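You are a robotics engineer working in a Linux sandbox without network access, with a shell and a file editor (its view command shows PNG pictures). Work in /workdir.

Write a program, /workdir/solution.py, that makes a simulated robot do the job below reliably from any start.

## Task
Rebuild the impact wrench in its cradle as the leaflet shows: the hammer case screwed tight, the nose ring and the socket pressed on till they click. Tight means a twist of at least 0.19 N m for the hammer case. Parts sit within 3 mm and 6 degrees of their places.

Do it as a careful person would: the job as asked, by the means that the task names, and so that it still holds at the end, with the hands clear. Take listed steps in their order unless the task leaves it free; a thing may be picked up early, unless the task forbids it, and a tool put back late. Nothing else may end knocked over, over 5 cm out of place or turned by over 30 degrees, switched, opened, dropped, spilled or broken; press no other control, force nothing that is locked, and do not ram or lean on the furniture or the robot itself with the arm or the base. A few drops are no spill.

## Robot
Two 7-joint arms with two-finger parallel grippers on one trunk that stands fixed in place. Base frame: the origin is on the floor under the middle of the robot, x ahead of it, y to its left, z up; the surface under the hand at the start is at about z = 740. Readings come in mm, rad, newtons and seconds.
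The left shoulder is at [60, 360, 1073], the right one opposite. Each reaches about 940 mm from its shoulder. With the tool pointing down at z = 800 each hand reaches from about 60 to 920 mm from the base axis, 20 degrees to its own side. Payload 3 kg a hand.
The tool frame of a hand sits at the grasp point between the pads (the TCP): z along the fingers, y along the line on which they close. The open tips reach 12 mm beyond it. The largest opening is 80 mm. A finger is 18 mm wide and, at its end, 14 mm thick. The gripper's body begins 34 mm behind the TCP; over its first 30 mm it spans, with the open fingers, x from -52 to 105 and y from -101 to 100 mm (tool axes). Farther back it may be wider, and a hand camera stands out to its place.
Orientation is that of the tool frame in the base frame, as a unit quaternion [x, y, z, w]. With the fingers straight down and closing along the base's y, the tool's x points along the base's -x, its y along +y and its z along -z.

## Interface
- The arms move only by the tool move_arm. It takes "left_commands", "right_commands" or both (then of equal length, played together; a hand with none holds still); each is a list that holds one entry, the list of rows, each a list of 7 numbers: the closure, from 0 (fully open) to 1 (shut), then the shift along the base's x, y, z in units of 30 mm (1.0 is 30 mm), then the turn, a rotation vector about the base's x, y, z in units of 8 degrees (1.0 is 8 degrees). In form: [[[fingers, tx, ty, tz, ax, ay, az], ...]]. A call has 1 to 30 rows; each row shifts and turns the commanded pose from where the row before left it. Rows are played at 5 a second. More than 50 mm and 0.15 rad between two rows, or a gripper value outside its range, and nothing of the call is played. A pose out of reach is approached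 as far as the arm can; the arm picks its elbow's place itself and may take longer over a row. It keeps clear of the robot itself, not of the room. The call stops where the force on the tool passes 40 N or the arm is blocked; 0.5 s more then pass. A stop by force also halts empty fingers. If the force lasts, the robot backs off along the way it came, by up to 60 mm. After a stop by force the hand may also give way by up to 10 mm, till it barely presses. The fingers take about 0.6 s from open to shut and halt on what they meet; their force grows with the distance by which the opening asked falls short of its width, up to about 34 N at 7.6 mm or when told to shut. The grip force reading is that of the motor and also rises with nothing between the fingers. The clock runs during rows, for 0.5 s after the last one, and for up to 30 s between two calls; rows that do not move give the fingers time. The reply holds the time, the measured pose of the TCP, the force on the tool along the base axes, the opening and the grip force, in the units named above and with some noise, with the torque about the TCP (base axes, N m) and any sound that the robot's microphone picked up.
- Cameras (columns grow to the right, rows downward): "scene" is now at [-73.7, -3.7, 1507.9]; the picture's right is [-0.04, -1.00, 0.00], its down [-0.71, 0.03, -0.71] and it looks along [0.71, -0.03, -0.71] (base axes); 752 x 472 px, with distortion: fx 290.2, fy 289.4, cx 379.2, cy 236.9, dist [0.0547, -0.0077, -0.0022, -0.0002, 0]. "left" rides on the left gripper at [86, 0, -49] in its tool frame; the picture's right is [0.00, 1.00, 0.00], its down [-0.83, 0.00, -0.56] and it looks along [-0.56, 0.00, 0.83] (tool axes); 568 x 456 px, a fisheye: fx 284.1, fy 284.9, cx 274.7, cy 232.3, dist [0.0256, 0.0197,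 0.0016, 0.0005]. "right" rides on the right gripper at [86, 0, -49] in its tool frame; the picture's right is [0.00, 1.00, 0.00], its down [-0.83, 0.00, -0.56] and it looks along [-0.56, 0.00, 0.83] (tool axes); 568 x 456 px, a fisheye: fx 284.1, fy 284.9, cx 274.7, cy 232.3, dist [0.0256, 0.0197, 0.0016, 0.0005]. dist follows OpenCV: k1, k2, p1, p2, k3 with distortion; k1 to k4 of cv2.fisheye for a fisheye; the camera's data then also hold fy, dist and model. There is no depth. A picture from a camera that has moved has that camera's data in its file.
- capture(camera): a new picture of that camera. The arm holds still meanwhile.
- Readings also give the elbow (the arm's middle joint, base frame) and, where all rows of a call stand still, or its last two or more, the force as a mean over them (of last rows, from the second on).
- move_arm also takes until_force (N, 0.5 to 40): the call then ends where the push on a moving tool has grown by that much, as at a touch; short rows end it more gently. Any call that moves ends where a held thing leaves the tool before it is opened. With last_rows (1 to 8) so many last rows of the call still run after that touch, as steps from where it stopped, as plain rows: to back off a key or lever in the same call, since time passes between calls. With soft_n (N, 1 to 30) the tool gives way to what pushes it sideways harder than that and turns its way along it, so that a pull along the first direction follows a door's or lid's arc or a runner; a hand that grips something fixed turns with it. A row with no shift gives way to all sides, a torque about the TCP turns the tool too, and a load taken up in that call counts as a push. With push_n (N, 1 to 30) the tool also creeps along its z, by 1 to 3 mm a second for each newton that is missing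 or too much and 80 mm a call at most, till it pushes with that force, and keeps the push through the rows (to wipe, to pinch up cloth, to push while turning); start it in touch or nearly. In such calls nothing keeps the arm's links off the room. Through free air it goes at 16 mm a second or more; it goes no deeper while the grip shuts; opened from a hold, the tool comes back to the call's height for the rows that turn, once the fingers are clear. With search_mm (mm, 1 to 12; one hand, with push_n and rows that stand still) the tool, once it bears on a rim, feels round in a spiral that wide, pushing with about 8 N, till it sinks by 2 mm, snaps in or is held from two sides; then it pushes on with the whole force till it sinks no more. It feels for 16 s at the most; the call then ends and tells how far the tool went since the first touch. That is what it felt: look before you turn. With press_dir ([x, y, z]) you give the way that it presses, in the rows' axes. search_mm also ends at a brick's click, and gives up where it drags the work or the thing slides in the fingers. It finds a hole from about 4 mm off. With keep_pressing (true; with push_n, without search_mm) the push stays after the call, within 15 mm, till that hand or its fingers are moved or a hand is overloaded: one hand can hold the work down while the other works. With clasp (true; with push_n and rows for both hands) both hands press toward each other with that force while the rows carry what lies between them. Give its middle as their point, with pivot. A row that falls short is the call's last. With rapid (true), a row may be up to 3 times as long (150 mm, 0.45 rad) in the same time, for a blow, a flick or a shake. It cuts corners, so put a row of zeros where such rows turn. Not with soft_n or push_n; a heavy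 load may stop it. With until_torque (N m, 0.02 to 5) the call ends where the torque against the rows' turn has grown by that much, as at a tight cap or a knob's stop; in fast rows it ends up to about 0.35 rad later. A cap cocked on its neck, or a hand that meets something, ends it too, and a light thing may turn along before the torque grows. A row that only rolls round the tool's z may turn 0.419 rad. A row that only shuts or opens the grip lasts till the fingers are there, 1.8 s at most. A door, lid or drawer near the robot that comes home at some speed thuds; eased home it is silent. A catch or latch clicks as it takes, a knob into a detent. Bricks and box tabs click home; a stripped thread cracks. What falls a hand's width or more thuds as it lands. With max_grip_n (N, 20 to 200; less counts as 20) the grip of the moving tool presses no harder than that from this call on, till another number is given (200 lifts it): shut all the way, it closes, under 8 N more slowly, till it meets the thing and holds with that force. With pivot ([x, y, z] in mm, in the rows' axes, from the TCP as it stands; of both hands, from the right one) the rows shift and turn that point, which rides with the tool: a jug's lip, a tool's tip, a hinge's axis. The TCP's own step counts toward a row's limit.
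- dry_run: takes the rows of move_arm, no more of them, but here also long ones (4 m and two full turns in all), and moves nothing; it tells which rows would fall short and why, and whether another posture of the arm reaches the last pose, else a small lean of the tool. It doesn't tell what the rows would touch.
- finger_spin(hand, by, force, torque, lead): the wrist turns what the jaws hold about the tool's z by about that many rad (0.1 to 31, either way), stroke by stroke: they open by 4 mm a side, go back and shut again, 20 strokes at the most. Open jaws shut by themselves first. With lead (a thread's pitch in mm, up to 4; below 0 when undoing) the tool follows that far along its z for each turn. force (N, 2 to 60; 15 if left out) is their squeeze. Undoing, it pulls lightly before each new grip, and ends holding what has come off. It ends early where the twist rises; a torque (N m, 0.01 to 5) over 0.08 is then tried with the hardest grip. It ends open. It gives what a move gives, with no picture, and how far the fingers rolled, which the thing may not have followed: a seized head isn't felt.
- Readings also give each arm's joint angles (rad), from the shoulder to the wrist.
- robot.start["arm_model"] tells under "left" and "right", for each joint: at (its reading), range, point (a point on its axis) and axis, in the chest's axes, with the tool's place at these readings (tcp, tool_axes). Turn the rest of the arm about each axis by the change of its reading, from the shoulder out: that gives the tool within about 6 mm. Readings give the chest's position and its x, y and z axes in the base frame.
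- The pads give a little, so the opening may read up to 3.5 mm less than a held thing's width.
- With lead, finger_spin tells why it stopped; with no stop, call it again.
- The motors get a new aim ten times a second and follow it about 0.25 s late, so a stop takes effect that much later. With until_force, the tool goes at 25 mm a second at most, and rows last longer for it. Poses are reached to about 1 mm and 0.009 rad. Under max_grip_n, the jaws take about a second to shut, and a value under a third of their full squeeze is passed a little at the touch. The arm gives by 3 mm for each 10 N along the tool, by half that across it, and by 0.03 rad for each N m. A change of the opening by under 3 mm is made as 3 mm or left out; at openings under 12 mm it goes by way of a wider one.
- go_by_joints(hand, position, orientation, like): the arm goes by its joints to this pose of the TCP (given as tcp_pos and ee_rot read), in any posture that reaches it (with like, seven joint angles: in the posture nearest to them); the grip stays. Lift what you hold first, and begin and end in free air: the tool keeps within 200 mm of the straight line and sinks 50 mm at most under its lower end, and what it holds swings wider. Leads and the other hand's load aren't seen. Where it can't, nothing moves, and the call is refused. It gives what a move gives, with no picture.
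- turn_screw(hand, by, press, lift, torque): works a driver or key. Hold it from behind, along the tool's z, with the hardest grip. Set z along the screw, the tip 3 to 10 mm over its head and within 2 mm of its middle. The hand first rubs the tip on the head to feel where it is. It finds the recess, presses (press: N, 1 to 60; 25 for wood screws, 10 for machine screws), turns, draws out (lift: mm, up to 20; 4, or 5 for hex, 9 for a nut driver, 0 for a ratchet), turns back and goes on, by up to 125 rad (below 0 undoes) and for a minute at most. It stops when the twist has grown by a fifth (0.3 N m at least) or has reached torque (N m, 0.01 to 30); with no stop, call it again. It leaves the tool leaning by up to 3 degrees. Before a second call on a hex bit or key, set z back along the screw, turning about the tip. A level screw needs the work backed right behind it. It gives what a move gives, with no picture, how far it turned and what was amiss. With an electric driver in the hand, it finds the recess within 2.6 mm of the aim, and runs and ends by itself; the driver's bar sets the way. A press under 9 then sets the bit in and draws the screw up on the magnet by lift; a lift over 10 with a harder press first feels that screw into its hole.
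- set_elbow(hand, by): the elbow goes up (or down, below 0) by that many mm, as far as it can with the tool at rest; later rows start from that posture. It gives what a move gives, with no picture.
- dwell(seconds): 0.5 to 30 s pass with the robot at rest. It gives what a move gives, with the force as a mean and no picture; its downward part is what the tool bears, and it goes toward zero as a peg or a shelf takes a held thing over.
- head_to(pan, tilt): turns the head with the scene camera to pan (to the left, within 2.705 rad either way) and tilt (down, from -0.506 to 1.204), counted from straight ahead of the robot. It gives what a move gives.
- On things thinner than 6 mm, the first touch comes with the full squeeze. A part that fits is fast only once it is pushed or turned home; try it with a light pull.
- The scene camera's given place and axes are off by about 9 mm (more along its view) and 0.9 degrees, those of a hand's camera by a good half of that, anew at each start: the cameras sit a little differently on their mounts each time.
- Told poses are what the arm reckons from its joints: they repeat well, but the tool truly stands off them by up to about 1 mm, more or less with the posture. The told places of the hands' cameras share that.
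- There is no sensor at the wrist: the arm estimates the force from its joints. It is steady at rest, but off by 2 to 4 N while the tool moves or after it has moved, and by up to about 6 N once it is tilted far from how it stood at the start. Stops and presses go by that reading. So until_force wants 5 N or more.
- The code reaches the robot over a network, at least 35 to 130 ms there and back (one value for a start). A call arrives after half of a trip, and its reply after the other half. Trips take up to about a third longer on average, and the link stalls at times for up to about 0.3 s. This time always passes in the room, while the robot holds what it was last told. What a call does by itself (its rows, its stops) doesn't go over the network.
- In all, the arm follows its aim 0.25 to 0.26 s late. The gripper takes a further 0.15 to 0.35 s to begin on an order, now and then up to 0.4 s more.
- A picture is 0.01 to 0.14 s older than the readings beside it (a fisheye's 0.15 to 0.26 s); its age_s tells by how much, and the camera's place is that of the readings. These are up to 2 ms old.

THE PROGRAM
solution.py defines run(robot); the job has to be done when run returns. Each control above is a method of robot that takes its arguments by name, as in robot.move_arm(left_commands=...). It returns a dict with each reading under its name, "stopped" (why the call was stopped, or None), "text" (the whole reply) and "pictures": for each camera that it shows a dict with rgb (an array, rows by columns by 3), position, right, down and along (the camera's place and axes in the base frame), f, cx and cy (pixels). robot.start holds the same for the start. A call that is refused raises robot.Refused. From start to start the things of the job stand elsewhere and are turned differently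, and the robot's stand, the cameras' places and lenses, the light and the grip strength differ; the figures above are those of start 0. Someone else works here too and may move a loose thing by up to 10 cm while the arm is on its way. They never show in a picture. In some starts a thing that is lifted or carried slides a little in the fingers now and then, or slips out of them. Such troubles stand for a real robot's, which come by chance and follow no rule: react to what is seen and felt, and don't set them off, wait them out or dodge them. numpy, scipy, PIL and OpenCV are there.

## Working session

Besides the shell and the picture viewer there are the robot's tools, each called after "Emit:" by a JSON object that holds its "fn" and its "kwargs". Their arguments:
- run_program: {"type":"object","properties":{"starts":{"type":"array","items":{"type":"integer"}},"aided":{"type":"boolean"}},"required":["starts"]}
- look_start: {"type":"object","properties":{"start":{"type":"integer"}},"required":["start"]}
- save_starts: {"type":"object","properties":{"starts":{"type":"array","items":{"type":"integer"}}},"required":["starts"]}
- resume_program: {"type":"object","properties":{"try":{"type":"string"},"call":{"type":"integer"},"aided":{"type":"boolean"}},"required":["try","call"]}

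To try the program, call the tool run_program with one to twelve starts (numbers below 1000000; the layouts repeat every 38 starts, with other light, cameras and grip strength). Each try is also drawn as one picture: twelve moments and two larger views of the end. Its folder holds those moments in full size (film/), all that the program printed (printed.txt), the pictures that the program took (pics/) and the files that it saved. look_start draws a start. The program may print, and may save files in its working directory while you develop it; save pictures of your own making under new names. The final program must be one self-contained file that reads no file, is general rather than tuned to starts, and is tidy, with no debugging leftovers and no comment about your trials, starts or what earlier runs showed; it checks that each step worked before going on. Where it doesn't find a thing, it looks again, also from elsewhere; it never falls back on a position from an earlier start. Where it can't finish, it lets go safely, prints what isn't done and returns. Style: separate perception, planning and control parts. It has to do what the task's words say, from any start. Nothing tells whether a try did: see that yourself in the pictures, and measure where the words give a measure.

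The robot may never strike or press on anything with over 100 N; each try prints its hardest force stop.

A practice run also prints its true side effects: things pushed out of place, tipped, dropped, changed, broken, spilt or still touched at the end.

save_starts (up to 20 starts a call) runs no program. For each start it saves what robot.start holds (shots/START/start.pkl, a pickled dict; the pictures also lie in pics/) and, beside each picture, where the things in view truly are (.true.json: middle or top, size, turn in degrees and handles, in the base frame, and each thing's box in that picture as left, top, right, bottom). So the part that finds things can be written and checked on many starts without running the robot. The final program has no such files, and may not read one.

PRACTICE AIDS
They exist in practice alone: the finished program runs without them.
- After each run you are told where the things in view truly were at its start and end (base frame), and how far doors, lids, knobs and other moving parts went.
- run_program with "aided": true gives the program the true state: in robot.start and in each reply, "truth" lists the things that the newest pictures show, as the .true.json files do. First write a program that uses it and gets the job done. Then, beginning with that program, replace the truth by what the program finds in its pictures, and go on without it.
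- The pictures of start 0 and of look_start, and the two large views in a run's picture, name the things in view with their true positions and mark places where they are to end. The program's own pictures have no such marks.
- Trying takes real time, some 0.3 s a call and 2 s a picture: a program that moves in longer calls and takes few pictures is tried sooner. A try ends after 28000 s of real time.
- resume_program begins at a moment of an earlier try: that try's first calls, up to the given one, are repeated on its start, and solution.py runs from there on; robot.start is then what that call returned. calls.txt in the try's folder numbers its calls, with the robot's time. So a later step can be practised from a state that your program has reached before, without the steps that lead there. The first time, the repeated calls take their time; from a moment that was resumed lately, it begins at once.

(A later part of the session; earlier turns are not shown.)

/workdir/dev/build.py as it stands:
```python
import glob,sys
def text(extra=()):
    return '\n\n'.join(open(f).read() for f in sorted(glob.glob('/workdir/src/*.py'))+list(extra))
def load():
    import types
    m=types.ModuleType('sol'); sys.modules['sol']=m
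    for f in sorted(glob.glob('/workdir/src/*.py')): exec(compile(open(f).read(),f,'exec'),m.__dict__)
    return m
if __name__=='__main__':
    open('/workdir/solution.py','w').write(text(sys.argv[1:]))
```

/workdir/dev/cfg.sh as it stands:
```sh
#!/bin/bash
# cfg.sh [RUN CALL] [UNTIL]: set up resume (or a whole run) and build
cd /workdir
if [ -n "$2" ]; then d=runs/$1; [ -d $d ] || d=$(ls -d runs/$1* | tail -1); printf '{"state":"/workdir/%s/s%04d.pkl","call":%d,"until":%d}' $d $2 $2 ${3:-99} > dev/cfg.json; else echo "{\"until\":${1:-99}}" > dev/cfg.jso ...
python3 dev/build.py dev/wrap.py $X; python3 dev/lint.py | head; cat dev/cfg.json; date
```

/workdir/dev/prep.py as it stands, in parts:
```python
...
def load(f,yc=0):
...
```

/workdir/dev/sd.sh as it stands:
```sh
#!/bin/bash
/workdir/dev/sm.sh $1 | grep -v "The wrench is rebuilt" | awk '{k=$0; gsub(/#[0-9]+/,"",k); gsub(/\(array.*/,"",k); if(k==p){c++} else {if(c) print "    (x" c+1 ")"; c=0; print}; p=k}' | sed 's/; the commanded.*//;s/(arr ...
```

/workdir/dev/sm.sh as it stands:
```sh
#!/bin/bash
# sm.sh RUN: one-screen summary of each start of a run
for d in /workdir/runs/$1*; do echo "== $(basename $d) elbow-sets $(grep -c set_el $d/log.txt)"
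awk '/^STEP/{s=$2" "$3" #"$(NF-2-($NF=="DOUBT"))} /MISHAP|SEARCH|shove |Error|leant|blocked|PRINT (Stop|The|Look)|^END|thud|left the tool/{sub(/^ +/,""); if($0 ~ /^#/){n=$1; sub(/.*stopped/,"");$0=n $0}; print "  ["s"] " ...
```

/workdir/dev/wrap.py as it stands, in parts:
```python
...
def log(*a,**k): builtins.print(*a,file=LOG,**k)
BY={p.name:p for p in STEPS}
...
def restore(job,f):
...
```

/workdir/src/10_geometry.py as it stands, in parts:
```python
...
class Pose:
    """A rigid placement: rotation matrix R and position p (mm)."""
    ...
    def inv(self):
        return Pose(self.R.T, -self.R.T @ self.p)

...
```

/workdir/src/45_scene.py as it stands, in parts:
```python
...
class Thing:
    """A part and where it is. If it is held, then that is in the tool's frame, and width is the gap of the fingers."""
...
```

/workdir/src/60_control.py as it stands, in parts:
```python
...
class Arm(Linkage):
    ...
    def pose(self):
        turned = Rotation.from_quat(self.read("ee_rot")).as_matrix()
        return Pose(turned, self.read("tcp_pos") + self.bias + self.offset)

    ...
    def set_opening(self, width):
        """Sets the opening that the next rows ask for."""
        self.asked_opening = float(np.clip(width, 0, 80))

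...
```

```bash
cd /workdir && cut -c1-200 runs/047_start92/log.txt | head -70
```

```text
STEP 10 spring call 255 t=172s cpu=0
   #256 move_a r15  [ 565.7 -242.8  823.2] F[ 2.1  0.7 -0.5] w79.9 E-277,1337 q0.3,0.5  
   #258 move_a r18  [ 565.4 -243.3  823.6] F[ 0.  -0.1 -0.3] w79.9 E-317,1339 q0.0,0.5  
  rec spring [ 570.14 -242.19  746.96] t28.8@-180 y169.6 s0.59
  plan cost 3.3 grasp [ 562.44 -242.25  760.99] lean 29 yaw 0 home [666.28 -51.04 838.81] t0.0@0 y-150.0 fall 0.0
  swing [ 0.24  0.36 -0.01  2.33  0.01  0.46 -1.87] > [ 1.05  0.56 -0.6   2.27  2.39  0.05 -1.8 ]
   #260 move_a r2  [ 565.4 -243.3  823.6] F[ 0.1 -0.2 -0.2] w41.1 E-317,1339 q0.0,0.5  
   #261 go_by_ r0  [ 583.3 -228.9  808.1] F[-0.1 -2.1 -1.3] w41.1 E-260,1321 q1.2,0.2  
   #262 go_by_ r0  [ 539.4 -242.6  804.2] F[ 1.5 -0.4 -0.6] w41.1 E-180,1301 q2.3,0.1  
   #263 move_a r5  [ 539.4 -242.5  804.3] F[ 1.4 -0.4 -0.5] w41.1 E-180,1301 q2.3,0.1  
  reach_f spring [ 570.52 -242.55  746.96] t28.8@-180 y169.6 s0.49
   #265 move_a r15 {'until_force': 8} [ 563.4 -242.3  759.7] F[ 0.7 -1.6 -0.4] w41.1 E-155,1258 q2.3,0.1  
   #266 move_a r4  [ 563.4 -242.3  759.7] F[ 0.7 -1.6 -0.5] w27.4 E-155,1258 q2.3,0.1  
   #267 move_a r16  [666.4 -51.  903.5] F[ 0.4 -1.2 -0.4] w27.4 E-163,1268 q0.6,1.0  
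     reg [-0.    0.42  0.13] s0.52
     reg [ 0.    0.17 -0.62] s0.51
  held spring [666.74 -49.04 887.75] t0.7@-134 y-149.8 s0.60
     slid [-1.43  0.04  0.86] [-0.05 -0.48  0.  ]
   #270 move_a r5  [665.2 -52.8 891.9] F[1.9 0.4 0.4] w27.4 E-161,1263 q0.6,1.0  
   #271 move_a r30 {'until_force': 6} [665.9 -52.6 854.5] F[-0.2 -2.1  3.1] w27.4 E-152,1245 q0.6,0.9  
   #272 move_a r2 {'until_force': 6} [665.9 -52.5 854.5] F[-0.1 -2.1  2.9] w27.4 E-152,1245 q0.6,0.9  
   #273 move_a r4  [665.9 -52.6 854.6] F[ 0.9 -1.6 -0.9] w33.3 E-152,1245 q0.6,0.9  
   #274 move_a r9  [666.  -52.4 902.7] F[ 1.3 -1.4 -1.4] w33.3 E-163,1267 q0.5,1.0  
     reg [0.07 0.47 0.21] s0.51
     reg [-0.02  0.12 -0.37] s0.50
  seated spring [665.87 -51.54 838.71] t0.1@132 y-150.0 s0.54
     off [-0.4  -0.5  -0.11]
STEP 11 hammer call 276 t=197s cpu=4
   #277 move_a r21  [ 597.9 -391.   843.2] F[ 0.7 -0.1 -0.9] w79.9 E-287,1329 q0.5,0.6  
  swing [ 0.61  0.45 -0.64  2.24  0.49  0.59 -1.97] > [ 0.1   0.36 -0.15  2.26  0.11  0.53  0.39]
   #279 move_a r2  [ 597.9 -391.   843.2] F[ 0.7 -0.1 -0.9] w79.9 E-287,1329 q0.5,0.6  
   #280 go_by_ r0  [ 594.2 -392.9  834.2] F[-0.3  0.4 -0.4] w79.9 E-325,1334 q0.3,0.6  
   #281 go_by_ r0  [ 599.6 -392.4  843.2] F[ 0.7 -1.6 -0.7] w79.9 E-353,1340 q0.1,0.5  
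   #282 move_a r5  [ 599.5 -392.4  843. ] F[ 0.8 -1.5 -0.7] w79.9 E-353,1340 q0.1,0.5  
  rec hammer [ 597.86 -392.17  749.57] t0.0@157 y152.8 s0.63
  plan cost 1.5 grasp [ 597.86 -392.17  767.57] lean 0 yaw 112 home [666.28 -51.04 849.11] t0.0@0 y90.0 fall 1.1
   #284 move_a r25  [ 599.  -391.7  815.9] F[0.2 0.1 0.1] w59.9 E-412,1325 q-0.3,0.5  
  reach_f hammer [ 597.95 -391.96  749.57] t0.0@106 y152.8 s0.60
   #286 move_a r15 {'until_force': 8} [ 599.1 -392.1  766.9] F[ 1.5 -1.5  0.3] w59.9 E-418,1297 q-0.3,0.4  
   #287 move_a r4  [ 599.2 -392.1  766.9] F[ 1.3 -1.3  0.4] w46.6 E-418,1297 q-0.3,0.4  
   #288 move_a r21  [666.8 -51.1 913.5] F[ 0.7 -2.1 -2.2] w46.6 E-272,1293 q-0.1,0.9  
     reg [-0.21  0.24  0.04] s0.52
     reg [ 0.15  0.22 -0.75] s0.50
  held hammer [666.13 -50.32 895.73] t0.5@-130 y91.4 s0.56
     slid [-0.47  0.01  0.5 ] [ 0.28 -0.55 -1.32]
   #291 move_a r5  [666.7 -52.2 901.6] F[ 1.1 -1.3 -1.4] w46.6 E-271,1288 q-0.1,0.9  
   #292 move_a r30 {'until_force': 6} [666.9 -51.7 866.7] F[ 2.6 -0.5  1. ] w46.6 E-267,1274 q-0.1,0.8  
   #293 move_a r4  [666.8 -51.8 867.1] F[ 1.6 -0.2 -0.5] w52.5 E-267,1274 q-0.1,0.8  
   #294 move_a r9  [667.2 -52.6 915.4] F[ 1.4 -0.7 -0.2] w52.5 E-273,1292 q-0.1,0.9  
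     reg [-0.02  0.18  0.07] s0.52
     reg [ 0.25  0.16 -0.53] s0.50
  seated hammer [666.01 -51.09 849.11] t0.4@-113 y88.7 s0.61
     off [-0.27 -0.05 -0.01]
STEP 12 anvil call 296 t=223s cpu=9
END call 296 t=223s cpu=9 rss=246
stack 
 stator [664.75 -50.75 787.46] t0.2 
 rotor [664.93 -50.76 798.82] t0.1 
 bearing plate [665.23 -50.62 810.59] t0.5 
 planet carrier [665.98 -50.95 826.16] t0.1 
 planet gear [679.11 -51.21 825.45] t0.0 
 planet gear [660.14 -41.46 825.7 ] t0.0 
 planet gear [659.46 -61.7  826.09] t0.0 
 ring gear [665.92 -51.63 823.63] t0.3 
 cam shaft [666.23 -51.06 856.21] t0.1 
 spring seat [666.43 -51.45 840.04] t0.0 
 spring [665.86 -51.53 849.71] t0.1 
 hammer [665.97 -51.18 863.6 ] t0.4
```

```bash
cd /workdir && ls runs/046_start92/v026*; cat > dev/x1.py <<'E'

def survey(*a):
    b=restore(JOB,'/workdir/runs/046_start92/s0255.pkl'); arm=JOB.worker=JOB.arms['right']
    arm.readings.update({k:v for k,v in JOB.robot.start.items() if k.startswith(('left','right'))}); arm.aim=arm.pose
    d=pickle.load(open('/workdir/runs/046_start92/v0264_reach_f.pkl','rb'))
    tool=Pose(arm.pose.R,np.array([564.3,-242.2,760.2])+arm.bias+arm.offset)
    arm.load=Thing(BY['spring'],tool.inv()@Pose(*d['pose'])); arm.set_opening(arm.load.width-arm.load.part.squeeze)
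    b.loose=[t for t in b.loose if t.part.name!='spring']
    log('posture',arm.posture)
    return b
E
X=dev/x1.py dev/cfg.sh 046_start92 267 11 | grep -v attr
```

```text
runs/046_start92/v0264_reach_f.pkl
{"state":"/workdir/runs/046_start92/s0267.pkl","call":267,"until":11}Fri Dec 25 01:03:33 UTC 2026
```

Emit:
{"fn": "resume_program", "kwargs": {"try": "046_start92", "call": 267}}

```text
start 92: the program ran to its end; ended at 628 s after 25 calls; force stops 0; side effects: none; picture: runs/048_start92/film.png
truly, at the start (base frame, mm): copper wound stator middle [556.0, 182.0, 761.0], turned 144.0 degrees; magnet rotor middle [838.0, 216.0, 772.0], turned 121.0 degrees; bearing plate middle [625.0, 90.0, 751.0], turned 175.0 degrees; planet carrier middle [692.0, 340.0, 749.0], turned -4.0 degrees; brass planet gear middle [775.0, 285.0, 758.0], turned -90.0 degrees; brass planet gear middle [785.0, 245.0, 758.0], turned -90.0 degrees; brass planet gear middle [775.0, 207.0, 758.0], turned -90.0 degrees; ring gear middle [706.0, 276.0, 756.0], turned 74.0 degrees; cam shaft middle [640.0, 157.0, 774.0], turned -107.0 degrees; brass spring seat middle [630.0, -250.0, 761.0], turned -90.0 degrees; blue spring middle [566.0, -241.0, 756.0], turned -33.0 degrees; impact hammer middle [599.0, -391.0, 764.0], turned -25.0 degrees; winged anvil middle [541.0, -320.0, 749.0], turned 111.0 degrees; white thrust washer middle [697.0, -312.0, 758.0], turned -90.0 degrees; hammer case middle [785.0, -221.0, 778.0], turned -153.0 degrees; rubber nose ring middle [757.0, -337.0, 754.0], turned -18.0 degrees
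truly, at the end (base frame, mm): bearing plate middle [665.0, -50.0, 811.0], turned -154.0 degrees; planet carrier middle [666.0, -50.0, 826.0], turned -90.0 degrees; brass planet gear middle [659.0, -61.0, 826.0], turned -142.0 degrees; ring gear middle [666.0, -51.0, 823.0], turned 105.0 degrees; cam shaft middle [667.0, -50.0, 856.0], turned -90.0 degrees; brass spring seat middle [667.0, -51.0, 840.0], turned -105.0 degrees; blue spring middle [667.0, -51.0, 850.0], turned 10.0 degrees; impact hammer middle [599.0, -391.0, 764.0], turned -25.0 degrees; winged anvil middle [541.0, -320.0, 749.0], turned 111.0 degrees; white thrust washer middle [697.0, -312.0, 758.0], turned -90.0 degrees; hammer case middle [788.0, -229.0, 778.0], turned -66.0 degrees; rubber nose ring middle [757.0, -337.0, 754.0], turned -18.0 degrees; black nut socket middle [735.0, -444.0, 754.0], turned 39.0 degrees; stripped wrench body middle [733.0, -50.0, 805.0], turned -90.0 degrees; service cradle middle [740.0, -50.0, 767.0], turned -90.0 degrees; motor parts board middle [700.0, 215.0, 751.0], turned -90.0 degrees
```

```bash
cd /workdir && cut -c1-200 runs/048_start92/log.txt | head -70
```

```text
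posture [ 0.23  0.33  0.25  2.24  1.98 -0.32 -1.62]
STEP 10 spring call 267 t=9s cpu=0
  swing [ 0.23  0.33  0.25  2.24  1.98 -0.32 -1.62] > [ 0.32  0.6  -0.04  1.98  0.04  0.56 -1.48]
   #268 move_a r2  [ 563.8 -242.   890. ] F[ 1.2 -1.4 -0.3] w27.4 E-300,1347 q2.0,-0.3  
  MISHAP the robot refused a call (it found no way there; nothing moved)
   #269 move_a r8  [ 638.8 -207.   889.5] F[ 1.5 -1.7  0.1] w27.4 E-299,1333 q1.4,-0.1  
   #270 move_a r12  [ 606.2 -290.1  983.9] F[ 0.7 -1.  -0.2] w27.4 E-325,1377 q0.1,0.9  
   #271 move_a r14  [ 646.  -187.6  774.1] F[-0.4 -1.1  0.1] w27.4 E-249,1269 q0.3,0.5  
   #272 move_a r17 {'until_force': 5} [ 645.7 -187.8  755.6] F[ 2.1 -1.   2.4] w27.4 E-247,1258 q0.3,0.5 stopped in row 16 (right hand): touch 
   #273 move_a r4  [ 645.7 -187.8  755.6] F[ 2.1 -1.1  1.8] w33.7 E-247,1258 q0.3,0.5  
   #274 move_a r9  [ 646.1 -187.8  805.4] F[ 0.6 -0.8 -0.8] w33.7 E-256,1287 q0.2,0.6  
   #275 move_a r20  [ 645.7 -188.8  818. ] F[ 0.8 -1.2 -0.1] w79.9 E-205,1280 q0.5,0.7  
   #277 move_a r18  [ 645.7 -188.9  817.7] F[-0.3 -1.1  0.1] w79.9 E-255,1293 q0.2,0.6  
  rec spring [ 644.65 -188.47  740.89] t0.0@81 y0.0 s0.51
  plan cost 1.3 grasp [ 644.65 -188.47  756.89] lean 0 yaw 96 home [666.28 -51.04 838.81] t0.0@0 y-60.0 fall 0.0
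   #279 move_a r7  [ 645.8 -188.7  806.6] F[ 1.2 -1.1  0.3] w40.7 E-252,1287 q0.3,0.6  
  reach_f spring [ 644.51 -188.03  740.89] t0.0@-83 y0.0 s0.53
   #281 move_a r15 {'until_force': 8} [ 645.6 -189.1  756.1] F[-0.2  0.9  1.2] w40.7 E-246,1258 q0.3,0.5  
   #282 move_a r4  [ 645.6 -189.   756.1] F[-0.3  0.8  1.1] w27.4 E-246,1258 q0.3,0.5  
   #283 move_a r16  [666.5 -52.  874.4] F[ 0.7 -1.8 -0.8] w27.4 E-188,1270 q0.4,0.9  
     reg [-0.1   0.3   0.04] s0.52
     reg [ 0.21  0.19 -0.63] s0.51
  held spring [666.31 -51.08 858.76] t2.2@38 y-59.7 s0.54
     slid [-0.25  0.01  0.62] [ 0.07  2.16 -0.06]
   #286 move_a r5  [665.9 -52.6 863.3] F[ 3.  -0.4 -1.7] w27.4 E-188,1270 q0.4,0.8  
   #287 move_a r10 {'until_force': 6} [666.7 -52.5 855.3] F[-0.5 -1.1  2.4] w27.4 E-187,1266 q0.4,0.8  
   #288 move_a r4  [666.6 -52.6 853.5] F[-0.4 -1.  -1.1] w33.3 E-187,1265 q0.4,0.8  
   #289 move_a r9  [665.  -53.7 902.8] F[ 0.1 -1.7 -0.9] w33.3 E-199,1288 q0.3,0.8  
     reg [-0.2   0.37  0.04] s0.54
     reg [ 0.24  0.15 -0.47] s0.49
  seated spring [667.51 -51.01 838.9 ] t0.2@96 y-60.0 s0.57
     off [1.23 0.03 0.08]
STEP 11 hammer call 291 t=41s cpu=4
END call 291 t=41s cpu=4 rss=238
stack 
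 stator [664.75 -50.75 787.46] t0.2 
 rotor [664.93 -50.76 798.82] t0.1 
 bearing plate [665.23 -50.62 810.59] t0.5 
 planet carrier [665.98 -50.95 826.16] t0.1 
 planet gear [679.11 -51.21 825.45] t0.0 
 planet gear [660.14 -41.46 825.7 ] t0.0 
 planet gear [659.46 -61.7  826.09] t0.0 
 ring gear [665.92 -51.63 823.63] t0.3 
 cam shaft [666.23 -51.06 856.21] t0.1 
 spring seat [666.43 -51.45 840.04] t0.0 
 spring [667.51 -50.97 849.9 ] t0.2
```

```bash
cd /workdir && dev/cfg.sh | grep -v attr; df -h /workdir | tail -1; free -m | head -2
```

```text
{"until":99}
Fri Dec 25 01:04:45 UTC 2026
/dev/vda        252G   16G   66G  19% /
               total        used        free      shared  buff/cache   available
Mem:            3984         430        3351          13         477        3554
```

Emit:
{"fn": "run_program", "kwargs": {"starts": [100,101,102,103,104,105,106,107,108,109]}}

```text
start 100: the program ran to its end; ended at 1022 s after 404 calls; force stops 0; side effects: none; picture: runs/049_start100/film.png
truly, at the start (base frame, mm): copper wound stator middle [836.0, 378.0, 761.0], turned -61.0 degrees; magnet rotor middle [766.0, 170.0, 781.0], turned -2.0 degrees; bearing plate middle [566.0, 254.0, 752.0], turned -137.0 degrees; planet carrier middle [618.0, 155.0, 757.0], turned 78.0 degrees; brass planet gear middle [775.0, 335.0, 758.0], turned -90.0 degrees; brass planet gear middle [785.0, 295.0, 758.0], turned -90.0 degrees; brass planet gear middle [775.0, 257.0, 758.0], turned -90.0 degrees; ring gear middle [698.0, 156.0, 754.0], turned -121.0 degrees; cam shaft middle [840.0, 301.0, 770.0], turned -177.0 degrees; brass spring seat middle [630.0, -200.0, 761.0], turned -90.0 degrees; blue spring middle [699.0, -169.0,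 760.0], turned -51.0 degrees; impact hammer middle [650.0, -432.0, 755.0], turned -165.0 degrees; winged anvil middle [586.0, -125.0, 749.0], turned -37.0 degrees; white thrust washer middle [697.0, -262.0, 758.0], turned -90.0 degrees; hammer case middle [886.0, -148.0, 769.0], turned 24.0 degrees; rubber nose ring middle [772.0, -287.0, 754.0], turned 98.0 degrees
truly, at the end (base frame, mm): hammer case middle [666.0, 0.0, 852.0], turned 86.0 degrees; rubber nose ring middle [666.0, 0.0, 894.0], turned 102.0 degrees; black nut socket middle [667.0, 0.0, 920.0], turned -179.0 degrees; motor parts board middle [700.0, 265.0, 751.0], turned -90.0 degrees; hammer parts board middle [700.0, -265.0, 751.0], turned -90.0 degrees; stripped wrench body middle [734.0, 1.0, 805.0], turned -90.0 degrees; service cradle middle [740.0, 0.0, 767.0], turned -90.0 degrees; wrench leaflet middle [1041.0, 23.0, 873.0], turned -97.0 degrees
The wrench is rebuilt.

start 101: the program ran to its end; ended at 1058 s after 408 calls; force stops 0; side effects: none; picture: runs/049_start101/film.png
truly, at the start (base frame, mm): copper wound stator middle [556.0, 293.0, 756.0], turned 80.0 degrees; magnet rotor middle [620.0, 337.0, 772.0], turned -95.0 degrees; bearing plate middle [635.0, 138.0, 755.0], turned -68.0 degrees; planet carrier middle [600.0, 99.0, 756.0], turned 13.0 degrees; brass planet gear middle [795.0, 272.0, 758.0], turned -93.0 degrees; brass planet gear middle [803.0, 231.0, 758.0], turned -93.0 degrees; brass planet gear middle [791.0, 194.0, 758.0], turned -93.0 degrees; ring gear middle [666.0, 233.0, 756.0], turned 159.0 degrees; cam shaft middle [667.0, 106.0, 774.0], turned 42.0 degrees; brass spring seat middle [630.0, -250.0, 761.0], turned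 -90.0 degrees; blue spring middle [625.0, -191.0, 751.0], turned -167.0 degrees; impact hammer middle [615.0, -386.0, 764.0], turned -40.0 degrees; winged anvil middle [704.0, -225.0, 770.0], turned -179.0 degrees; white thrust washer middle [697.0, -312.0, 758.0], turned -90.0 degrees; hammer case middle [861.0, -188.0, 769.0], turned -114.0 degrees; rubber nose ring middle [775.0, -360.0, 754.0], turned -90.0 degrees
truly, at the end (base frame, mm): hammer case middle [665.0, -49.0, 852.0], turned -18.0 degrees; rubber nose ring middle [665.0, -49.0, 894.0], turned -75.0 degrees; black nut socket middle [666.0, -49.0, 920.0], turned -92.0 degrees; motor parts board middle [716.0, 205.0, 751.0], turned -93.0 degrees; hammer parts board middle [700.0, -315.0, 751.0], turned -90.0 degrees; stripped wrench body middle [734.0, -49.0, 805.0], turned -90.0 degrees; service cradle middle [740.0, -50.0, 767.0], turned -90.0 degrees; wrench leaflet middle [1019.0, -28.0, 873.0], turned -94.0 degrees
The wrench is rebuilt.

start 102: the program ran to its end; ended at 1529 s after 596 calls; force stops 0; side effects: none; picture: runs/049_start102/film.png
truly, at the start (base frame, mm): copper wound stator middle [572.0, 161.0, 761.0], turned -66.0 degrees; magnet rotor middle [881.0, 293.0, 753.0], turned 91.0 degrees; bearing plate middle [656.0, 382.0, 752.0], turned -62.0 degrees; planet carrier middle [568.0, 372.0, 755.0], turned 120.0 degrees; brass planet gear middle [775.0, 335.0, 758.0], turned -90.0 degrees; brass planet gear middle [785.0, 295.0, 758.0], turned -90.0 degrees; brass planet gear middle [775.0, 257.0, 758.0], turned -90.0 degrees; ring gear middle [840.0, 362.0, 752.0], turned 90.0 degrees; cam shaft middle [842.0, 187.0, 770.0], turned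 93.0 degrees; brass spring seat middle [630.0, -200.0, 761.0], turned -90.0 degrees; blue spring middle [741.0, -143.0, 751.0], turned -18.0 degrees; impact hammer middle [597.0, -341.0, 764.0], turned -63.0 degrees; winged anvil middle [697.0, -200.0, 770.0], turned -90.0 degrees; white thrust washer middle [697.0, -262.0, 758.0], turned -90.0 degrees; hammer case middle [895.0, -157.0, 769.0], turned 18.0 degrees; rubber nose ring middle [794.0, -290.0, 754.0], turned -66.0 degrees
truly, at the end (base frame, mm): hammer case middle [666.0, 0.0, 852.0], turned 72.0 degrees; rubber nose ring middle [666.0, 0.0, 894.0], turned -111.0 degrees; black nut socket middle [666.0, 0.0, 920.0], turned -176.0 degrees; motor parts board middle [700.0, 265.0, 751.0], turned -90.0 degrees; hammer parts board middle [700.0, -265.0, 751.0], turned -90.0 degrees; stripped wrench body middle [734.0, 1.0, 805.0], turned -90.0 degrees; service cradle middle [740.0, 0.0, 767.0], turned -90.0 degrees; wrench leaflet middle [1019.0, 42.0, 873.0], turned -88.0 degrees
The wrench is rebuilt.

start 103: the program ran to its end; ended at 1015 s after 401 calls; force stops 1, the hardest at 40 N; side effects: none; picture: runs/049_start103/film.png
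truly, at the start (base frame, mm): copper wound stator middle [584.0, 288.0, 765.0], turned 93.0 degrees; magnet rotor middle [528.0, 396.0, 752.0], turned 88.0 degrees; bearing plate middle [627.0, 206.0, 755.0], turned -9.0 degrees; planet carrier middle [763.0, 241.0, 758.0], turned -178.0 degrees; brass planet gear middle [766.0, 375.0, 758.0], turned -87.0 degrees; brass planet gear middle [778.0, 336.0, 758.0], turned -87.0 degrees; brass planet gear middle [770.0, 297.0, 758.0], turned -87.0 degrees; ring gear middle [837.0, 261.0, 752.0], turned -91.0 degrees; cam shaft middle [831.0, 380.0, 770.0], turned 167.0 degrees; brass spring seat middle [681.0, -132.0, 761.0], turned -100.0 degrees; blue spring middle [616.0, -97.0, 755.0], turned 105.0 degrees; impact hammer middle [598.0, -290.0, 760.0], turned -74.0 degrees; winged anvil middle [590.0, -147.0, 749.0], turned -79.0 degrees; white thrust washer middle [736.0, -205.0, 758.0], turned -100.0 degrees; hammer case middle [822.0, -141.0, 778.0], turned 79.0 degrees; rubber nose ring middle [806.0, -254.0, 754.0], turned -128.0 degrees
truly, at the end (base frame, mm): hammer case middle [666.0, 51.0, 852.0], turned -123.0 degrees; rubber nose ring middle [666.0, 51.0, 894.0], turned -138.0 degrees; black nut socket middle [666.0, 50.0, 920.0], turned -177.0 degrees; motor parts board middle [695.0, 301.0, 751.0], turned -87.0 degrees; hammer parts board middle [739.0, -208.0, 751.0], turned -100.0 degrees; stripped wrench body middle [734.0, 51.0, 805.0], turned -90.0 degrees; service cradle middle [740.0, 50.0, 767.0], turned -90.0 degrees; wrench leaflet middle [1035.0, 44.0, 873.0], turned -98.0 degrees
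The wrench is rebuilt.

start 104: the program ran to its end; ended at 937 s after 364 calls; force stops 0; side effects: none; picture: runs/049_start104/film.png
truly, at the start (base frame, mm): copper wound stator middle [734.0, 246.0, 765.0], turned -62.0 degrees; magnet rotor middle [556.0, 351.0, 772.0], turned 90.0 degrees; bearing plate middle [601.0, 215.0, 755.0], turned 27.0 degrees; planet carrier middle [705.0, 347.0, 762.0], turned -22.0 degrees; brass planet gear middle [775.0, 385.0, 758.0], turned -90.0 degrees; brass planet gear middle [785.0, 345.0, 758.0], turned -90.0 degrees; brass planet gear middle [775.0, 307.0, 758.0], turned -90.0 degrees; ring gear middle [842.0, 297.0, 752.0], turned 60.0 degrees; cam shaft middle [623.0, 260.0, 774.0], turned -150.0 degrees; brass spring seat middle [630.0, -150.0, 761.0], turned -90.0 degrees; blue spring middle [687.0, -98.0, 755.0], turned 66.0 degrees; impact hammer middle [576.0, -330.0, 760.0], turned -34.0 degrees; winged anvil middle [697.0, -150.0, 770.0], turned -90.0 degrees; white thrust washer middle [697.0, -212.0, 758.0], turned -90.0 degrees; hammer case middle [807.0, -128.0, 778.0], turned 118.0 degrees; rubber nose ring middle [807.0, -248.0, 754.0], turned 14.0 degrees
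truly, at the end (base frame, mm): hammer case middle [665.0, 50.0, 852.0], turned -107.0 degrees; rubber nose ring middle [665.0, 50.0, 894.0], turned 18.0 degrees; black nut socket middle [665.0, 49.0, 920.0], turned -95.0 degrees; hammer parts board middle [700.0, -215.0, 751.0], turned -90.0 degrees; motor parts board middle [700.0, 315.0, 751.0], turned -90.0 degrees; stripped wrench body middle [734.0, 50.0, 805.0], turned -90.0 degrees; service cradle middle [740.0, 50.0, 767.0], turned -90.0 degrees; wrench leaflet middle [1031.0, -4.0, 873.0], turned -104.0 degrees
The wrench is rebuilt.

start 105: the program ran to its end; ended at 1256 s after 511 calls; force stops 0; side effects: none; picture: runs/049_start105/film.png
truly, at the start (base frame, mm): copper wound stator middle [595.0, 314.0, 765.0], turned 93.0 degrees; magnet rotor middle [558.0, 150.0, 772.0], turned -13.0 degrees; bearing plate middle [676.0, 229.0, 755.0], turned -12.0 degrees; planet carrier middle [561.0, 224.0, 756.0], turned 29.0 degrees; brass planet gear middle [772.0, 329.0, 758.0], turned -92.0 degrees; brass planet gear middle [781.0, 289.0, 758.0], turned -92.0 degrees; brass planet gear middle [769.0, 251.0, 758.0], turned -92.0 degrees; ring gear middle [772.0, 194.0, 756.0], turned -92.0 degrees; cam shaft middle [645.0, 388.0, 765.0], turned 20.0 degrees; brass spring seat middle [630.0, -200.0, 761.0], turned -90.0 degrees; blue spring middle [799.0, -145.0, 755.0], turned -161.0 degrees; impact hammer middle [618.0, -319.0, 764.0], turned 56.0 degrees; winged anvil middle [546.0, -191.0, 749.0], turned 82.0 degrees; white thrust washer middle [697.0, -262.0, 758.0], turned -90.0 degrees; hammer case middle [775.0, -215.0, 796.0], turned -90.0 degrees; rubber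 nose ring middle [775.0, -310.0, 754.0], turned -90.0 degrees
truly, at the end (base frame, mm): hammer case middle [665.0, 0.0, 852.0], turned -86.0 degrees; rubber nose ring middle [665.0, 0.0, 894.0], turned -90.0 degrees; black nut socket middle [665.0, 0.0, 920.0], turned -94.0 degrees; motor parts board middle [695.0, 262.0, 751.0], turned -92.0 degrees; hammer parts board middle [700.0, -265.0, 751.0], turned -90.0 degrees; stripped wrench body middle [734.0, 1.0, 805.0], turned -90.0 degrees; service cradle middle [740.0, 0.0, 767.0], turned -90.0 degrees; wrench leaflet middle [1029.0, -39.0, 873.0], turned -76.0 degrees
The wrench is rebuilt.

start 106: the program ran to its end; ended at 1057 s after 406 calls; force stops 0; side effects: none; picture: runs/049_start106/film.png
truly, at the start (base frame, mm): copper wound stator middle [560.0, 231.0, 761.0], turned -41.0 degrees; magnet rotor middle [749.0, 234.0, 762.0], turned 14.0 degrees; bearing plate middle [601.0, 113.0, 755.0], turned 64.0 degrees; planet carrier middle [592.0, 339.0, 754.0], turned 75.0 degrees; brass planet gear middle [775.0, 285.0, 758.0], turned -90.0 degrees; brass planet gear middle [785.0, 245.0, 758.0], turned -90.0 degrees; brass planet gear middle [776.0, 207.0, 758.0], turned -90.0 degrees; ring gear middle [787.0, 114.0, 756.0], turned 71.0 degrees; cam shaft middle [660.0, 142.0, 774.0], turned -151.0 degrees; brass spring seat middle [630.0, -250.0, 761.0], turned -90.0 degrees; blue spring middle [744.0, -192.0, 751.0], turned -28.0 degrees; impact hammer middle [660.0, -496.0, 755.0], turned -118.0 degrees; winged anvil middle [842.0, -421.0, 761.0], turned 2.0 degrees; white thrust washer middle [697.0, -312.0, 758.0], turned -90.0 degrees; hammer case middle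 [877.0, -173.0, 769.0], turned -113.0 degrees; rubber nose ring middle [775.0, -360.0, 754.0], turned -90.0 degrees
truly, at the end (base frame, mm): hammer case middle [666.0, -49.0, 852.0], turned 7.0 degrees; rubber nose ring middle [666.0, -49.0, 894.0], turned -81.0 degrees; black nut socket middle [666.0, -49.0, 920.0], turned 177.0 degrees; motor parts board middle [700.0, 215.0, 751.0], turned -90.0 degrees; hammer parts board middle [700.0, -315.0, 751.0], turned -90.0 degrees; stripped wrench body middle [734.0, -49.0, 805.0], turned -90.0 degrees; service cradle middle [740.0, -50.0, 767.0], turned -90.0 degrees; wrench leaflet middle [1030.0, -119.0, 873.0], turned -93.0 degrees
The wrench is rebuilt.

start 107: the program ran to its end; ended at 1333 s after 537 calls; force stops 0; side effects: none; picture: runs/049_start107/film.png
truly, at the start (base frame, mm): copper wound stator middle [675.0, 149.0, 762.0], turned 100.0 degrees; magnet rotor middle [669.0, 224.0, 781.0], turned 105.0 degrees; bearing plate middle [564.0, 278.0, 746.0], turned 49.0 degrees; planet carrier middle [683.0, 296.0, 758.0], turned 109.0 degrees; brass planet gear middle [809.0, 330.0, 758.0], turned -92.0 degrees; brass planet gear middle [818.0, 289.0, 758.0], turned -92.0 degrees; brass planet gear middle [806.0, 252.0, 758.0], turned -92.0 degrees; ring gear middle [843.0, 381.0, 752.0], turned -71.0 degrees; cam shaft middle [585.0, 152.0, 765.0], turned -108.0 degrees; brass spring seat middle [636.0, -188.0, 761.0], turned -93.0 degrees; blue spring middle [832.0, -381.0, 751.0], turned 73.0 degrees; impact hammer middle [593.0, -344.0, 764.0], turned 116.0 degrees; winged anvil middle [703.0, -191.0, 770.0], turned -93.0 degrees; white thrust washer middle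 [700.0, -253.0, 758.0], turned -93.0 degrees; hammer case middle [779.0, -168.0, 778.0], turned -102.0 degrees; rubber nose ring middle [785.0, -296.0, 754.0], turned 128.0 degrees
truly, at the end (base frame, mm): hammer case middle [666.0, 0.0, 852.0], turned -114.0 degrees; rubber nose ring middle [666.0, 0.0, 894.0], turned 141.0 degrees; black nut socket middle [666.0, 0.0, 920.0], turned -99.0 degrees; hammer parts board middle [703.0, -256.0, 751.0], turned -93.0 degrees; motor parts board middle [731.0, 263.0, 751.0], turned -92.0 degrees; stripped wrench body middle [734.0, 1.0, 805.0], turned -90.0 degrees; service cradle middle [740.0, 0.0, 767.0], turned -90.0 degrees; wrench leaflet middle [1021.0, -8.0, 873.0], turned -90.0 degrees
The wrench is rebuilt.

start 108: the program ran to its end; ended at 1041 s after 406 calls; force stops 0; side effects: none; picture: runs/049_start108/film.png
truly, at the start (base frame, mm): copper wound stator middle [604.0, 288.0, 765.0], turned 175.0 degrees; magnet rotor middle [540.0, 235.0, 752.0], turned -91.0 degrees; bearing plate middle [645.0, 213.0, 755.0], turned 87.0 degrees; planet carrier middle [832.0, 309.0, 756.0], turned 178.0 degrees; brass planet gear middle [775.0, 335.0, 758.0], turned -90.0 degrees; brass planet gear middle [785.0, 295.0, 758.0], turned -90.0 degrees; brass planet gear middle [775.0, 257.0, 758.0], turned -90.0 degrees; ring gear middle [677.0, 391.0, 751.0], turned 2.0 degrees; cam shaft middle [578.0, 148.0, 771.0], turned 5.0 degrees; brass spring seat middle [630.0, -200.0, 761.0], turned -90.0 degrees; blue spring middle [651.0, -141.0, 751.0], turned 125.0 degrees; impact hammer middle [564.0, -320.0, 761.0], turned 109.0 degrees; winged anvil middle [762.0, -219.0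, 770.0], turned -84.0 degrees; white thrust washer middle [697.0, -262.0, 758.0], turned -90.0 degrees; hammer case middle [839.0, -205.0, 776.0], turned 8.0 degrees; rubber nose ring middle [793.0, -310.0, 754.0], turned -62.0 degrees
truly, at the end (base frame, mm): hammer case middle [665.0, 0.0, 852.0], turned 101.0 degrees; rubber nose ring middle [665.0, 0.0, 894.0], turned -47.0 degrees; black nut socket middle [665.0, -1.0, 920.0], turned -176.0 degrees; hammer parts board middle [700.0, -265.0, 751.0], turned -90.0 degrees; motor parts board middle [700.0, 265.0, 751.0], turned -90.0 degrees; stripped wrench body middle [734.0, 0.0, 805.0], turned -90.0 degrees; service cradle middle [740.0, 0.0, 767.0], turned -90.0 degrees; wrench leaflet middle [1025.0, -46.0, 873.0], turned -86.0 degrees
The wrench is rebuilt.

start 109: the program ran to its end; ended at 1317 s after 527 calls; force stops 0; side effects: none; picture: runs/049_start109/film.png
truly, at the start (base frame, mm): copper wound stator middle [631.0, 354.0, 765.0], turned -156.0 degrees; magnet rotor middle [870.0, 264.0, 752.0], turned 87.0 degrees; bearing plate middle [709.0, 142.0, 751.0], turned 87.0 degrees; planet carrier middle [605.0, 168.0, 758.0], turned 50.0 degrees; brass planet gear middle [775.0, 335.0, 758.0], turned -90.0 degrees; brass planet gear middle [785.0, 295.0, 758.0], turned -90.0 degrees; brass planet gear middle [775.0, 257.0, 758.0], turned -90.0 degrees; ring gear middle [821.0, 182.0, 756.0], turned -8.0 degrees; cam shaft middle [720.0, 297.0, 774.0], turned -123.0 degrees; brass spring seat middle [630.0, -200.0, 761.0], turned -90.0 degrees; blue spring middle [592.0, -253.0, 760.0], turned 165.0 degrees; impact hammer middle [599.0, -346.0, 764.0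], turned -29.0 degrees; winged anvil middle [789.0, -199.0, 770.0], turned -89.0 degrees; white thrust washer middle [697.0, -262.0, 758.0], turned -90.0 degrees; hammer case middle [705.0, -105.0, 769.0], turned 90.0 degrees; rubber nose ring middle [775.0, -290.0, 754.0], turned 32.0 degrees
truly, at the end (base frame, mm): hammer case middle [665.0, 0.0, 852.0], turned -43.0 degrees; rubber nose ring middle [665.0, 0.0, 894.0], turned 48.0 degrees; black nut socket middle [666.0, -1.0, 920.0], turned -97.0 degrees; motor parts board middle [700.0, 264.0, 751.0], turned -90.0 degrees; hammer parts board middle [700.0, -265.0, 751.0], turned -90.0 degrees; stripped wrench body middle [734.0, 0.0, 805.0], turned -90.0 degrees; service cradle middle [740.0, 0.0, 767.0], turned -90.0 degrees; wrench leaflet middle [1036.0, -93.0, 873.0], turned -76.0 degrees
The wrench is rebuilt.
```

```bash
cd /workdir; dev/sd.sh 049 | cut -c1-220
```

```text
== 049_start100 elbow-sets 0
  [16 socket #368] END call 404 t=1009s cpu=141 rss=312
== 049_start101 elbow-sets 0
  [16 socket #368] MISHAP the robot refused a call (it found no way there; nothing moved)
  [16 socket #368] END call 407 t=1004s cpu=157 rss=312
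== 049_start102 elbow-sets 0
  [5 planet #135] #145 in row 11 (left hand): the held thing left the tool
  [5 planet #135] MISHAP the fingers do not hold the planet gear
  [6 planet #164] SEARCH left ['planet gear']
  [10 spring #259] #268 in row 7 (right hand): the held thing left the tool
  [10 spring #259] MISHAP the fingers do not hold the spring
  [10 spring #273] SEARCH right ['spring']
  [14 hammer #383] #397 (right hand): the held thing left the tool
  [14 hammer #383] MISHAP the fingers do not hold the hammer case
  [14 hammer #398] SEARCH right ['hammer case']
  [15 nose #451] MISHAP the nose ring is not seen in the fingers
  [15 nose #474] SEARCH right ['nose ring']
  [16 socket #518] #531 in row 14 (right hand): the held thing left the tool
  [16 socket #518] MISHAP the fingers do not hold the socket
  [16 socket #532] SEARCH right ['socket']
  [16 socket #556] END call 596 t=1359s cpu=254 rss=357
== 049_start103 elbow-sets 0
  [16 socket #359] END call 401 t=990s cpu=142 rss=346
== 049_start104 elbow-sets 0
  [16 socket #330] END call 364 t=914s cpu=129 rss=308
== 049_start105 elbow-sets 0
  [1 rotor #49] #58 in row 4 (left hand): the held thing left the tool
  [1 rotor #49] MISHAP the fingers do not hold the rotor
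  [1 rotor #59] SEARCH left ['rotor']
  [7 ring #191] #200 in row 7 (left hand): the held thing left the tool
  [7 ring #191] MISHAP the fingers do not hold the ring gear
  [7 ring #201] SEARCH left ['ring gear']
  [7 ring #225] #234 in row 7 (left hand): the held thing left the tool
  [7 ring #225] MISHAP the fingers do not hold the ring gear
  [7 ring #239] SEARCH left ['ring gear']
  [7 ring #263] SEARCH left []
  [16 socket #474] END call 511 t=1212s cpu=200 rss=328
== 049_start106 elbow-sets 0
  [16 socket #370] END call 406 t=1079s cpu=176 rss=340
== 049_start107 elbow-sets 0
  [0 stator #30] MISHAP the stator has moved
  [0 stator #41] SEARCH left ['stator']
  [0 stator #65] #74 in row 6 (left hand): the held thing left the tool
  [0 stator #65] MISHAP the fingers do not hold the stator
  [0 stator #79] SEARCH left ['stator']
  [12 anvil #327] MISHAP the anvil is not seen in the fingers
  [12 anvil #346] #355 in row 6 (right hand): the held thing left the tool
  [12 anvil #346] MISHAP the fingers do not hold the anvil
  [12 anvil #356] SEARCH right ['anvil']
  [12 anvil #395] SEARCH right []
  [16 socket #501] END call 537 t=1284s cpu=227 rss=324
== 049_start108 elbow-sets 0
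  [14 hammer #292] SEARCH right ['hammer case']
  [16 socket #365] END call 406 t=1070s cpu=193 rss=316
== 049_start109 elbow-sets 0
  [1 rotor #48] #57 in row 9 (left hand): the held thing left the tool
  [1 rotor #48] MISHAP the fingers do not hold the rotor
  [1 rotor #58] SEARCH left ['rotor']
  [7 ring #207] #216 in row 5 (left hand): the held thing left the tool
  [7 ring #207] MISHAP the fingers do not hold the ring gear
  [7 ring #217] SEARCH left ['ring gear']
  [8 cam #261] #270 in row 4 (left hand): the held thing left the tool
  [8 cam #261] MISHAP the fingers do not hold the cam shaft
  [8 cam #271] SEARCH left ['cam shaft']
  [16 socket #488] END call 527 t=1174s cpu=180 rss=335
```

```bash
cd /workdir && grep -B8 -A12 "refused a call" runs/049_start101/log.txt | cut -c1-220; echo; grep -B6 -A6 -i "passed\|40 N\|force limit" runs/049_start103/log.txt | cut -c1-260 | head -40
```

```text
   #373 move_a r24  [ 733.9 -461.8  828. ] F[ 0.8 -2.1  1.2] w80.1 E-431,1255 q-0.2,0.8  
   #375 move_a r23  [ 734.  -462.3  829. ] F[-0.2  0.2  0.4] w80.1 E-370,1255 q0.2,0.8  
  rec socket [ 719.01 -449.6   754.25] t90.4@-42 y-42.1 s0.59
  groove 0.114
  groove 0.031
  plan cost 13.1 grasp [ 739.27 -467.91  756.3 ] lean 30 yaw -42 home [665.73 -48.48 901.53] t0.0@0 y85.0 fall 0.0
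  swing [ 0.02  0.73 -0.2   1.66  0.19  0.78  0.27] > [-0.16  1.16 -0.29  0.59  0.48  1.9   0.43]
   #377 move_a r2  [ 734.  -462.3  828.9] F[-0.3  0.2  0.4] w40.0 E-370,1255 q0.2,0.8  
  MISHAP the robot refused a call (it found no way there; nothing moved)
   #378 move_a r8  [ 769.6 -490.   869.5] F[-1.9 -0.4  1.9] w40.0 E-408,1192 q0.3,1.3  
   #379 move_a r18  [ 605.9 -288.7  983.9] F[-0.5 -0.8  0.8] w40.0 E-347,1378 q-0.0,0.9  
   #380 move_a r18  [ 756.4 -481.1  802.2] F[-3.2  0.   2.7] w40.0 E-439,1043 q0.3,1.8  
  reach_f socket [ 717.42 -449.15  754.25] t90.4@-42 y-42.1 s0.66
   #382 move_a r15 {'until_force': 8} [ 737.7 -466.8  757.6] F[-2.1 -0.8  3.2] w40.0 E-434,1104 q0.2,1.5  
   #383 move_a r4  [ 737.7 -466.8  757.6] F[-2.2 -0.9  3.2] w27.7 E-434,1104 q0.2,1.5  
  swing [-0.23  1.22  0.01  0.89  0.25  1.5   0.43] > [ 1.51  0.54 -1.19  1.89  0.65  1.09  1.63]
   #384 move_a r3  [ 737.2 -466.8  812. ] F[-3.5 -0.4  2. ] w27.7 E-433,1142 q0.2,1.5  
   #385 go_by_ r0  [ 710.2 -220.2  886.1] F[ 0.3 -1.9  0.8] w27.7 E-235,1239 q0.4,1.3  
   #386 go_by_ r0  [ 605.3  -71.4 1013.9] F[ 0.  -1.7 -2. ] w27.7 E-177,1329 q0.7,1.1  
   #387 move_a r5  [ 605.4  -71.4 1013.8] F[ 0.  -1.8 -2. ] w27.7 E-177,1329 q0.7,1.1  
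   #388 move_a l10  [ 605.5   13.3 1010.8] F[-0.5  5.6 -0.1] w80.1 E435,1307 q0.6,0.5  

   #94 move_a l19  [761.4 240.4 830.6] F[-0.7  1.3 -0.9] w79.4 E389,1219 q-0.5,0.9  
  rec planet  [763.01 240.82 749.95] t0.0@-82 y-88.1 s0.66
  plan cost 3.8 grasp [763.01 240.82 761.27] lean 0 yaw -7 home [665.22  51.15 816.19] t0.0@0 y-120.0 fall 1.5
   #96 move_a l18  [762.7 240.1 810.6] F[-1.   1.2 -0.3] w50.5 E347,1219 q-0.2,0.8  
  reach_f planet  [762.59 240.99 749.95] t0.0@5 y-88.1 s0.65
   #98 move_a l15 {'until_force': 8} [762.9 240.3 760.9] F[-2.   0.3  2.7] w50.5 E348,1189 q-0.3,0.8  
   #99 move_a l4  [762.8 239.6 760.9] F[-1.6  2.1  0. ] w41.8 E348,1189 q-0.3,0.8 stopped in row 1 (left hand): the force on the tool passed its limit at 40 N (the readings are from after the stop); the commanded pose is now the measured one 
   #100 move_a l5  [762.9 239.3 761.9] F[-1.   1.7 -1.6] w36.5 E348,1189 q-0.3,0.8  
   #101 move_a l17  [665.8  50.5 858. ] F[-0.9  0.8 -2.1] w36.5 E295,1264 q-0.3,0.8  
     reg [-0.07  0.56 -0.36] s0.51
     reg [-0.35 -0.08 -0.32] s0.53
  held planet  [666.46  50.44 845.79] t0.4@123 y-118.8 s0.60
     slid [-1.28  0.09  0.82] [ 0.05 -0.43 -1.05]
--
   #328 move_a r27 {'until_force': 6} [665.1  50.4 890.3] F[ 0.4  1.3 -0.6] w57.4 E-329,1246 q-0.4,0.1 stopped in row 24 (right hand): touch 
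   #329 move_a r4  [665.1  50.4 890.3] F[ 0.9  1.4 -0.6] w64.2 E-329,1246 q-0.4,0.1  
   #330 move_a r10  [649.3  23.3 929.4] F[ 0.2  1.3 -0.8] w64.2 E-357,1279 q-0.4,0.1  
   #331 move_a r13  [664.3  50.5 923.9] F[-0.7  1.2  1. ] w68.4 E-269,1241 q-0.5,1.1  
   #332 move_a r9 {'until_force': 8} [664.2  50.2 888.9] F[ 0.1 -1.2  1.4] w68.4 E-265,1227 q-0.5,1.0  
   #333 finger r0 {'by': 20, 'force': 15, 'torque': 0.3, 'lead': 1.5} [665.3  51.  881.8] F[1.8 1.  0.1] w72.6 E-193,1239 q0.1,1.0  {'fingers rolled': 18.151, 'strokes': 7}
       , tilt: [-0.017, 0.819] | stops so far: 1, the hardest at 40 N | fingers rolled: 18.151 | strokes: 7
   #334 finger r0 {'by': 20, 'force': 15, 'torque': 0.3, 'lead': 1.5} [665.8  49.9 882.6] F[-0.8 -0.2 -0.9] w72.6 E-256,1226 q-0.4,1.0 the twist at the wrist rose to the torque asked for {'fingers rolled': 0.646, 'strokes': 2}
       , tilt: [-0.017, 0.819] | stops so far: 1, the hardest at 40 N | fingers rolled: 0.646 | strokes: 2 | stopped: the twist at the wrist rose to the torque asked for
   #335 move_a r4  [665.8  49.9 882.6] F[-0.5  0.  -0.9] w68.4 E-256,1226 q-0.4,1.0  
   #336 move_a r10  [666.2  50.  931.6] F[ 0.   0.8 -1.6] w68.4 E-260,1245 q-0.4,1.1  
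     reg [ 0.25  0.18 -0.02] s0.44
     reg [ 0.24  0.24 -0.69] s0.61
  seated hammer  [665.86  51.44 805.53] t0.2@160 y60.0 s0.56
     off [0.66 0.38 0.14]
--
   #351 move_a r4  [665.3  50.5 916.8] F[-1.   0.9 -0.6] w49.0 E-233,1254 q-0.2,1.0  
   #352 move_a r14 {'until_force': 6} [665.7  50.6 903.1] F[1.  1.4 3.9] w49.0 E-231,1249 q-0.2,1.0  
   #353 move_a r4  [665.6  50.6 901.3] F[1.4 1.4 0.7] w55.1 E-231,1248 q-0.2,1.0  
   #354 move_a r9  [664.4  50.5 951.5] F[ 1.  -0.2 -0.5] w55.1 E-237,1266 q-0.2,1.1  
   #355 move_a r10  [665.3  51.1 925.6] F[-0.2  0.5  0.1] w37.2 E-239,1252 q-0.2,1.1  
   #356 move_a r24 {'until_force': 33} [665.3  51.7 911.4] F[-7.  -6.8 24.7] w37.2 E-237,1246 q-0.2,1.0  {'heard': 'snap'}
       , tilt: [-0.017, 0.819] | heard: snap | stops so far: 1, the hardest at 40 N
   #357 move_a r10  [665.   51.  947.9] F[-1.3  0.6 -2. ] w37.2 E-241,1259 q-0.2,1.1  
     reg [-0.73  0.01 -0.14] s0.43
     reg [ 0.19  0.24 -0.82] s0.54
```

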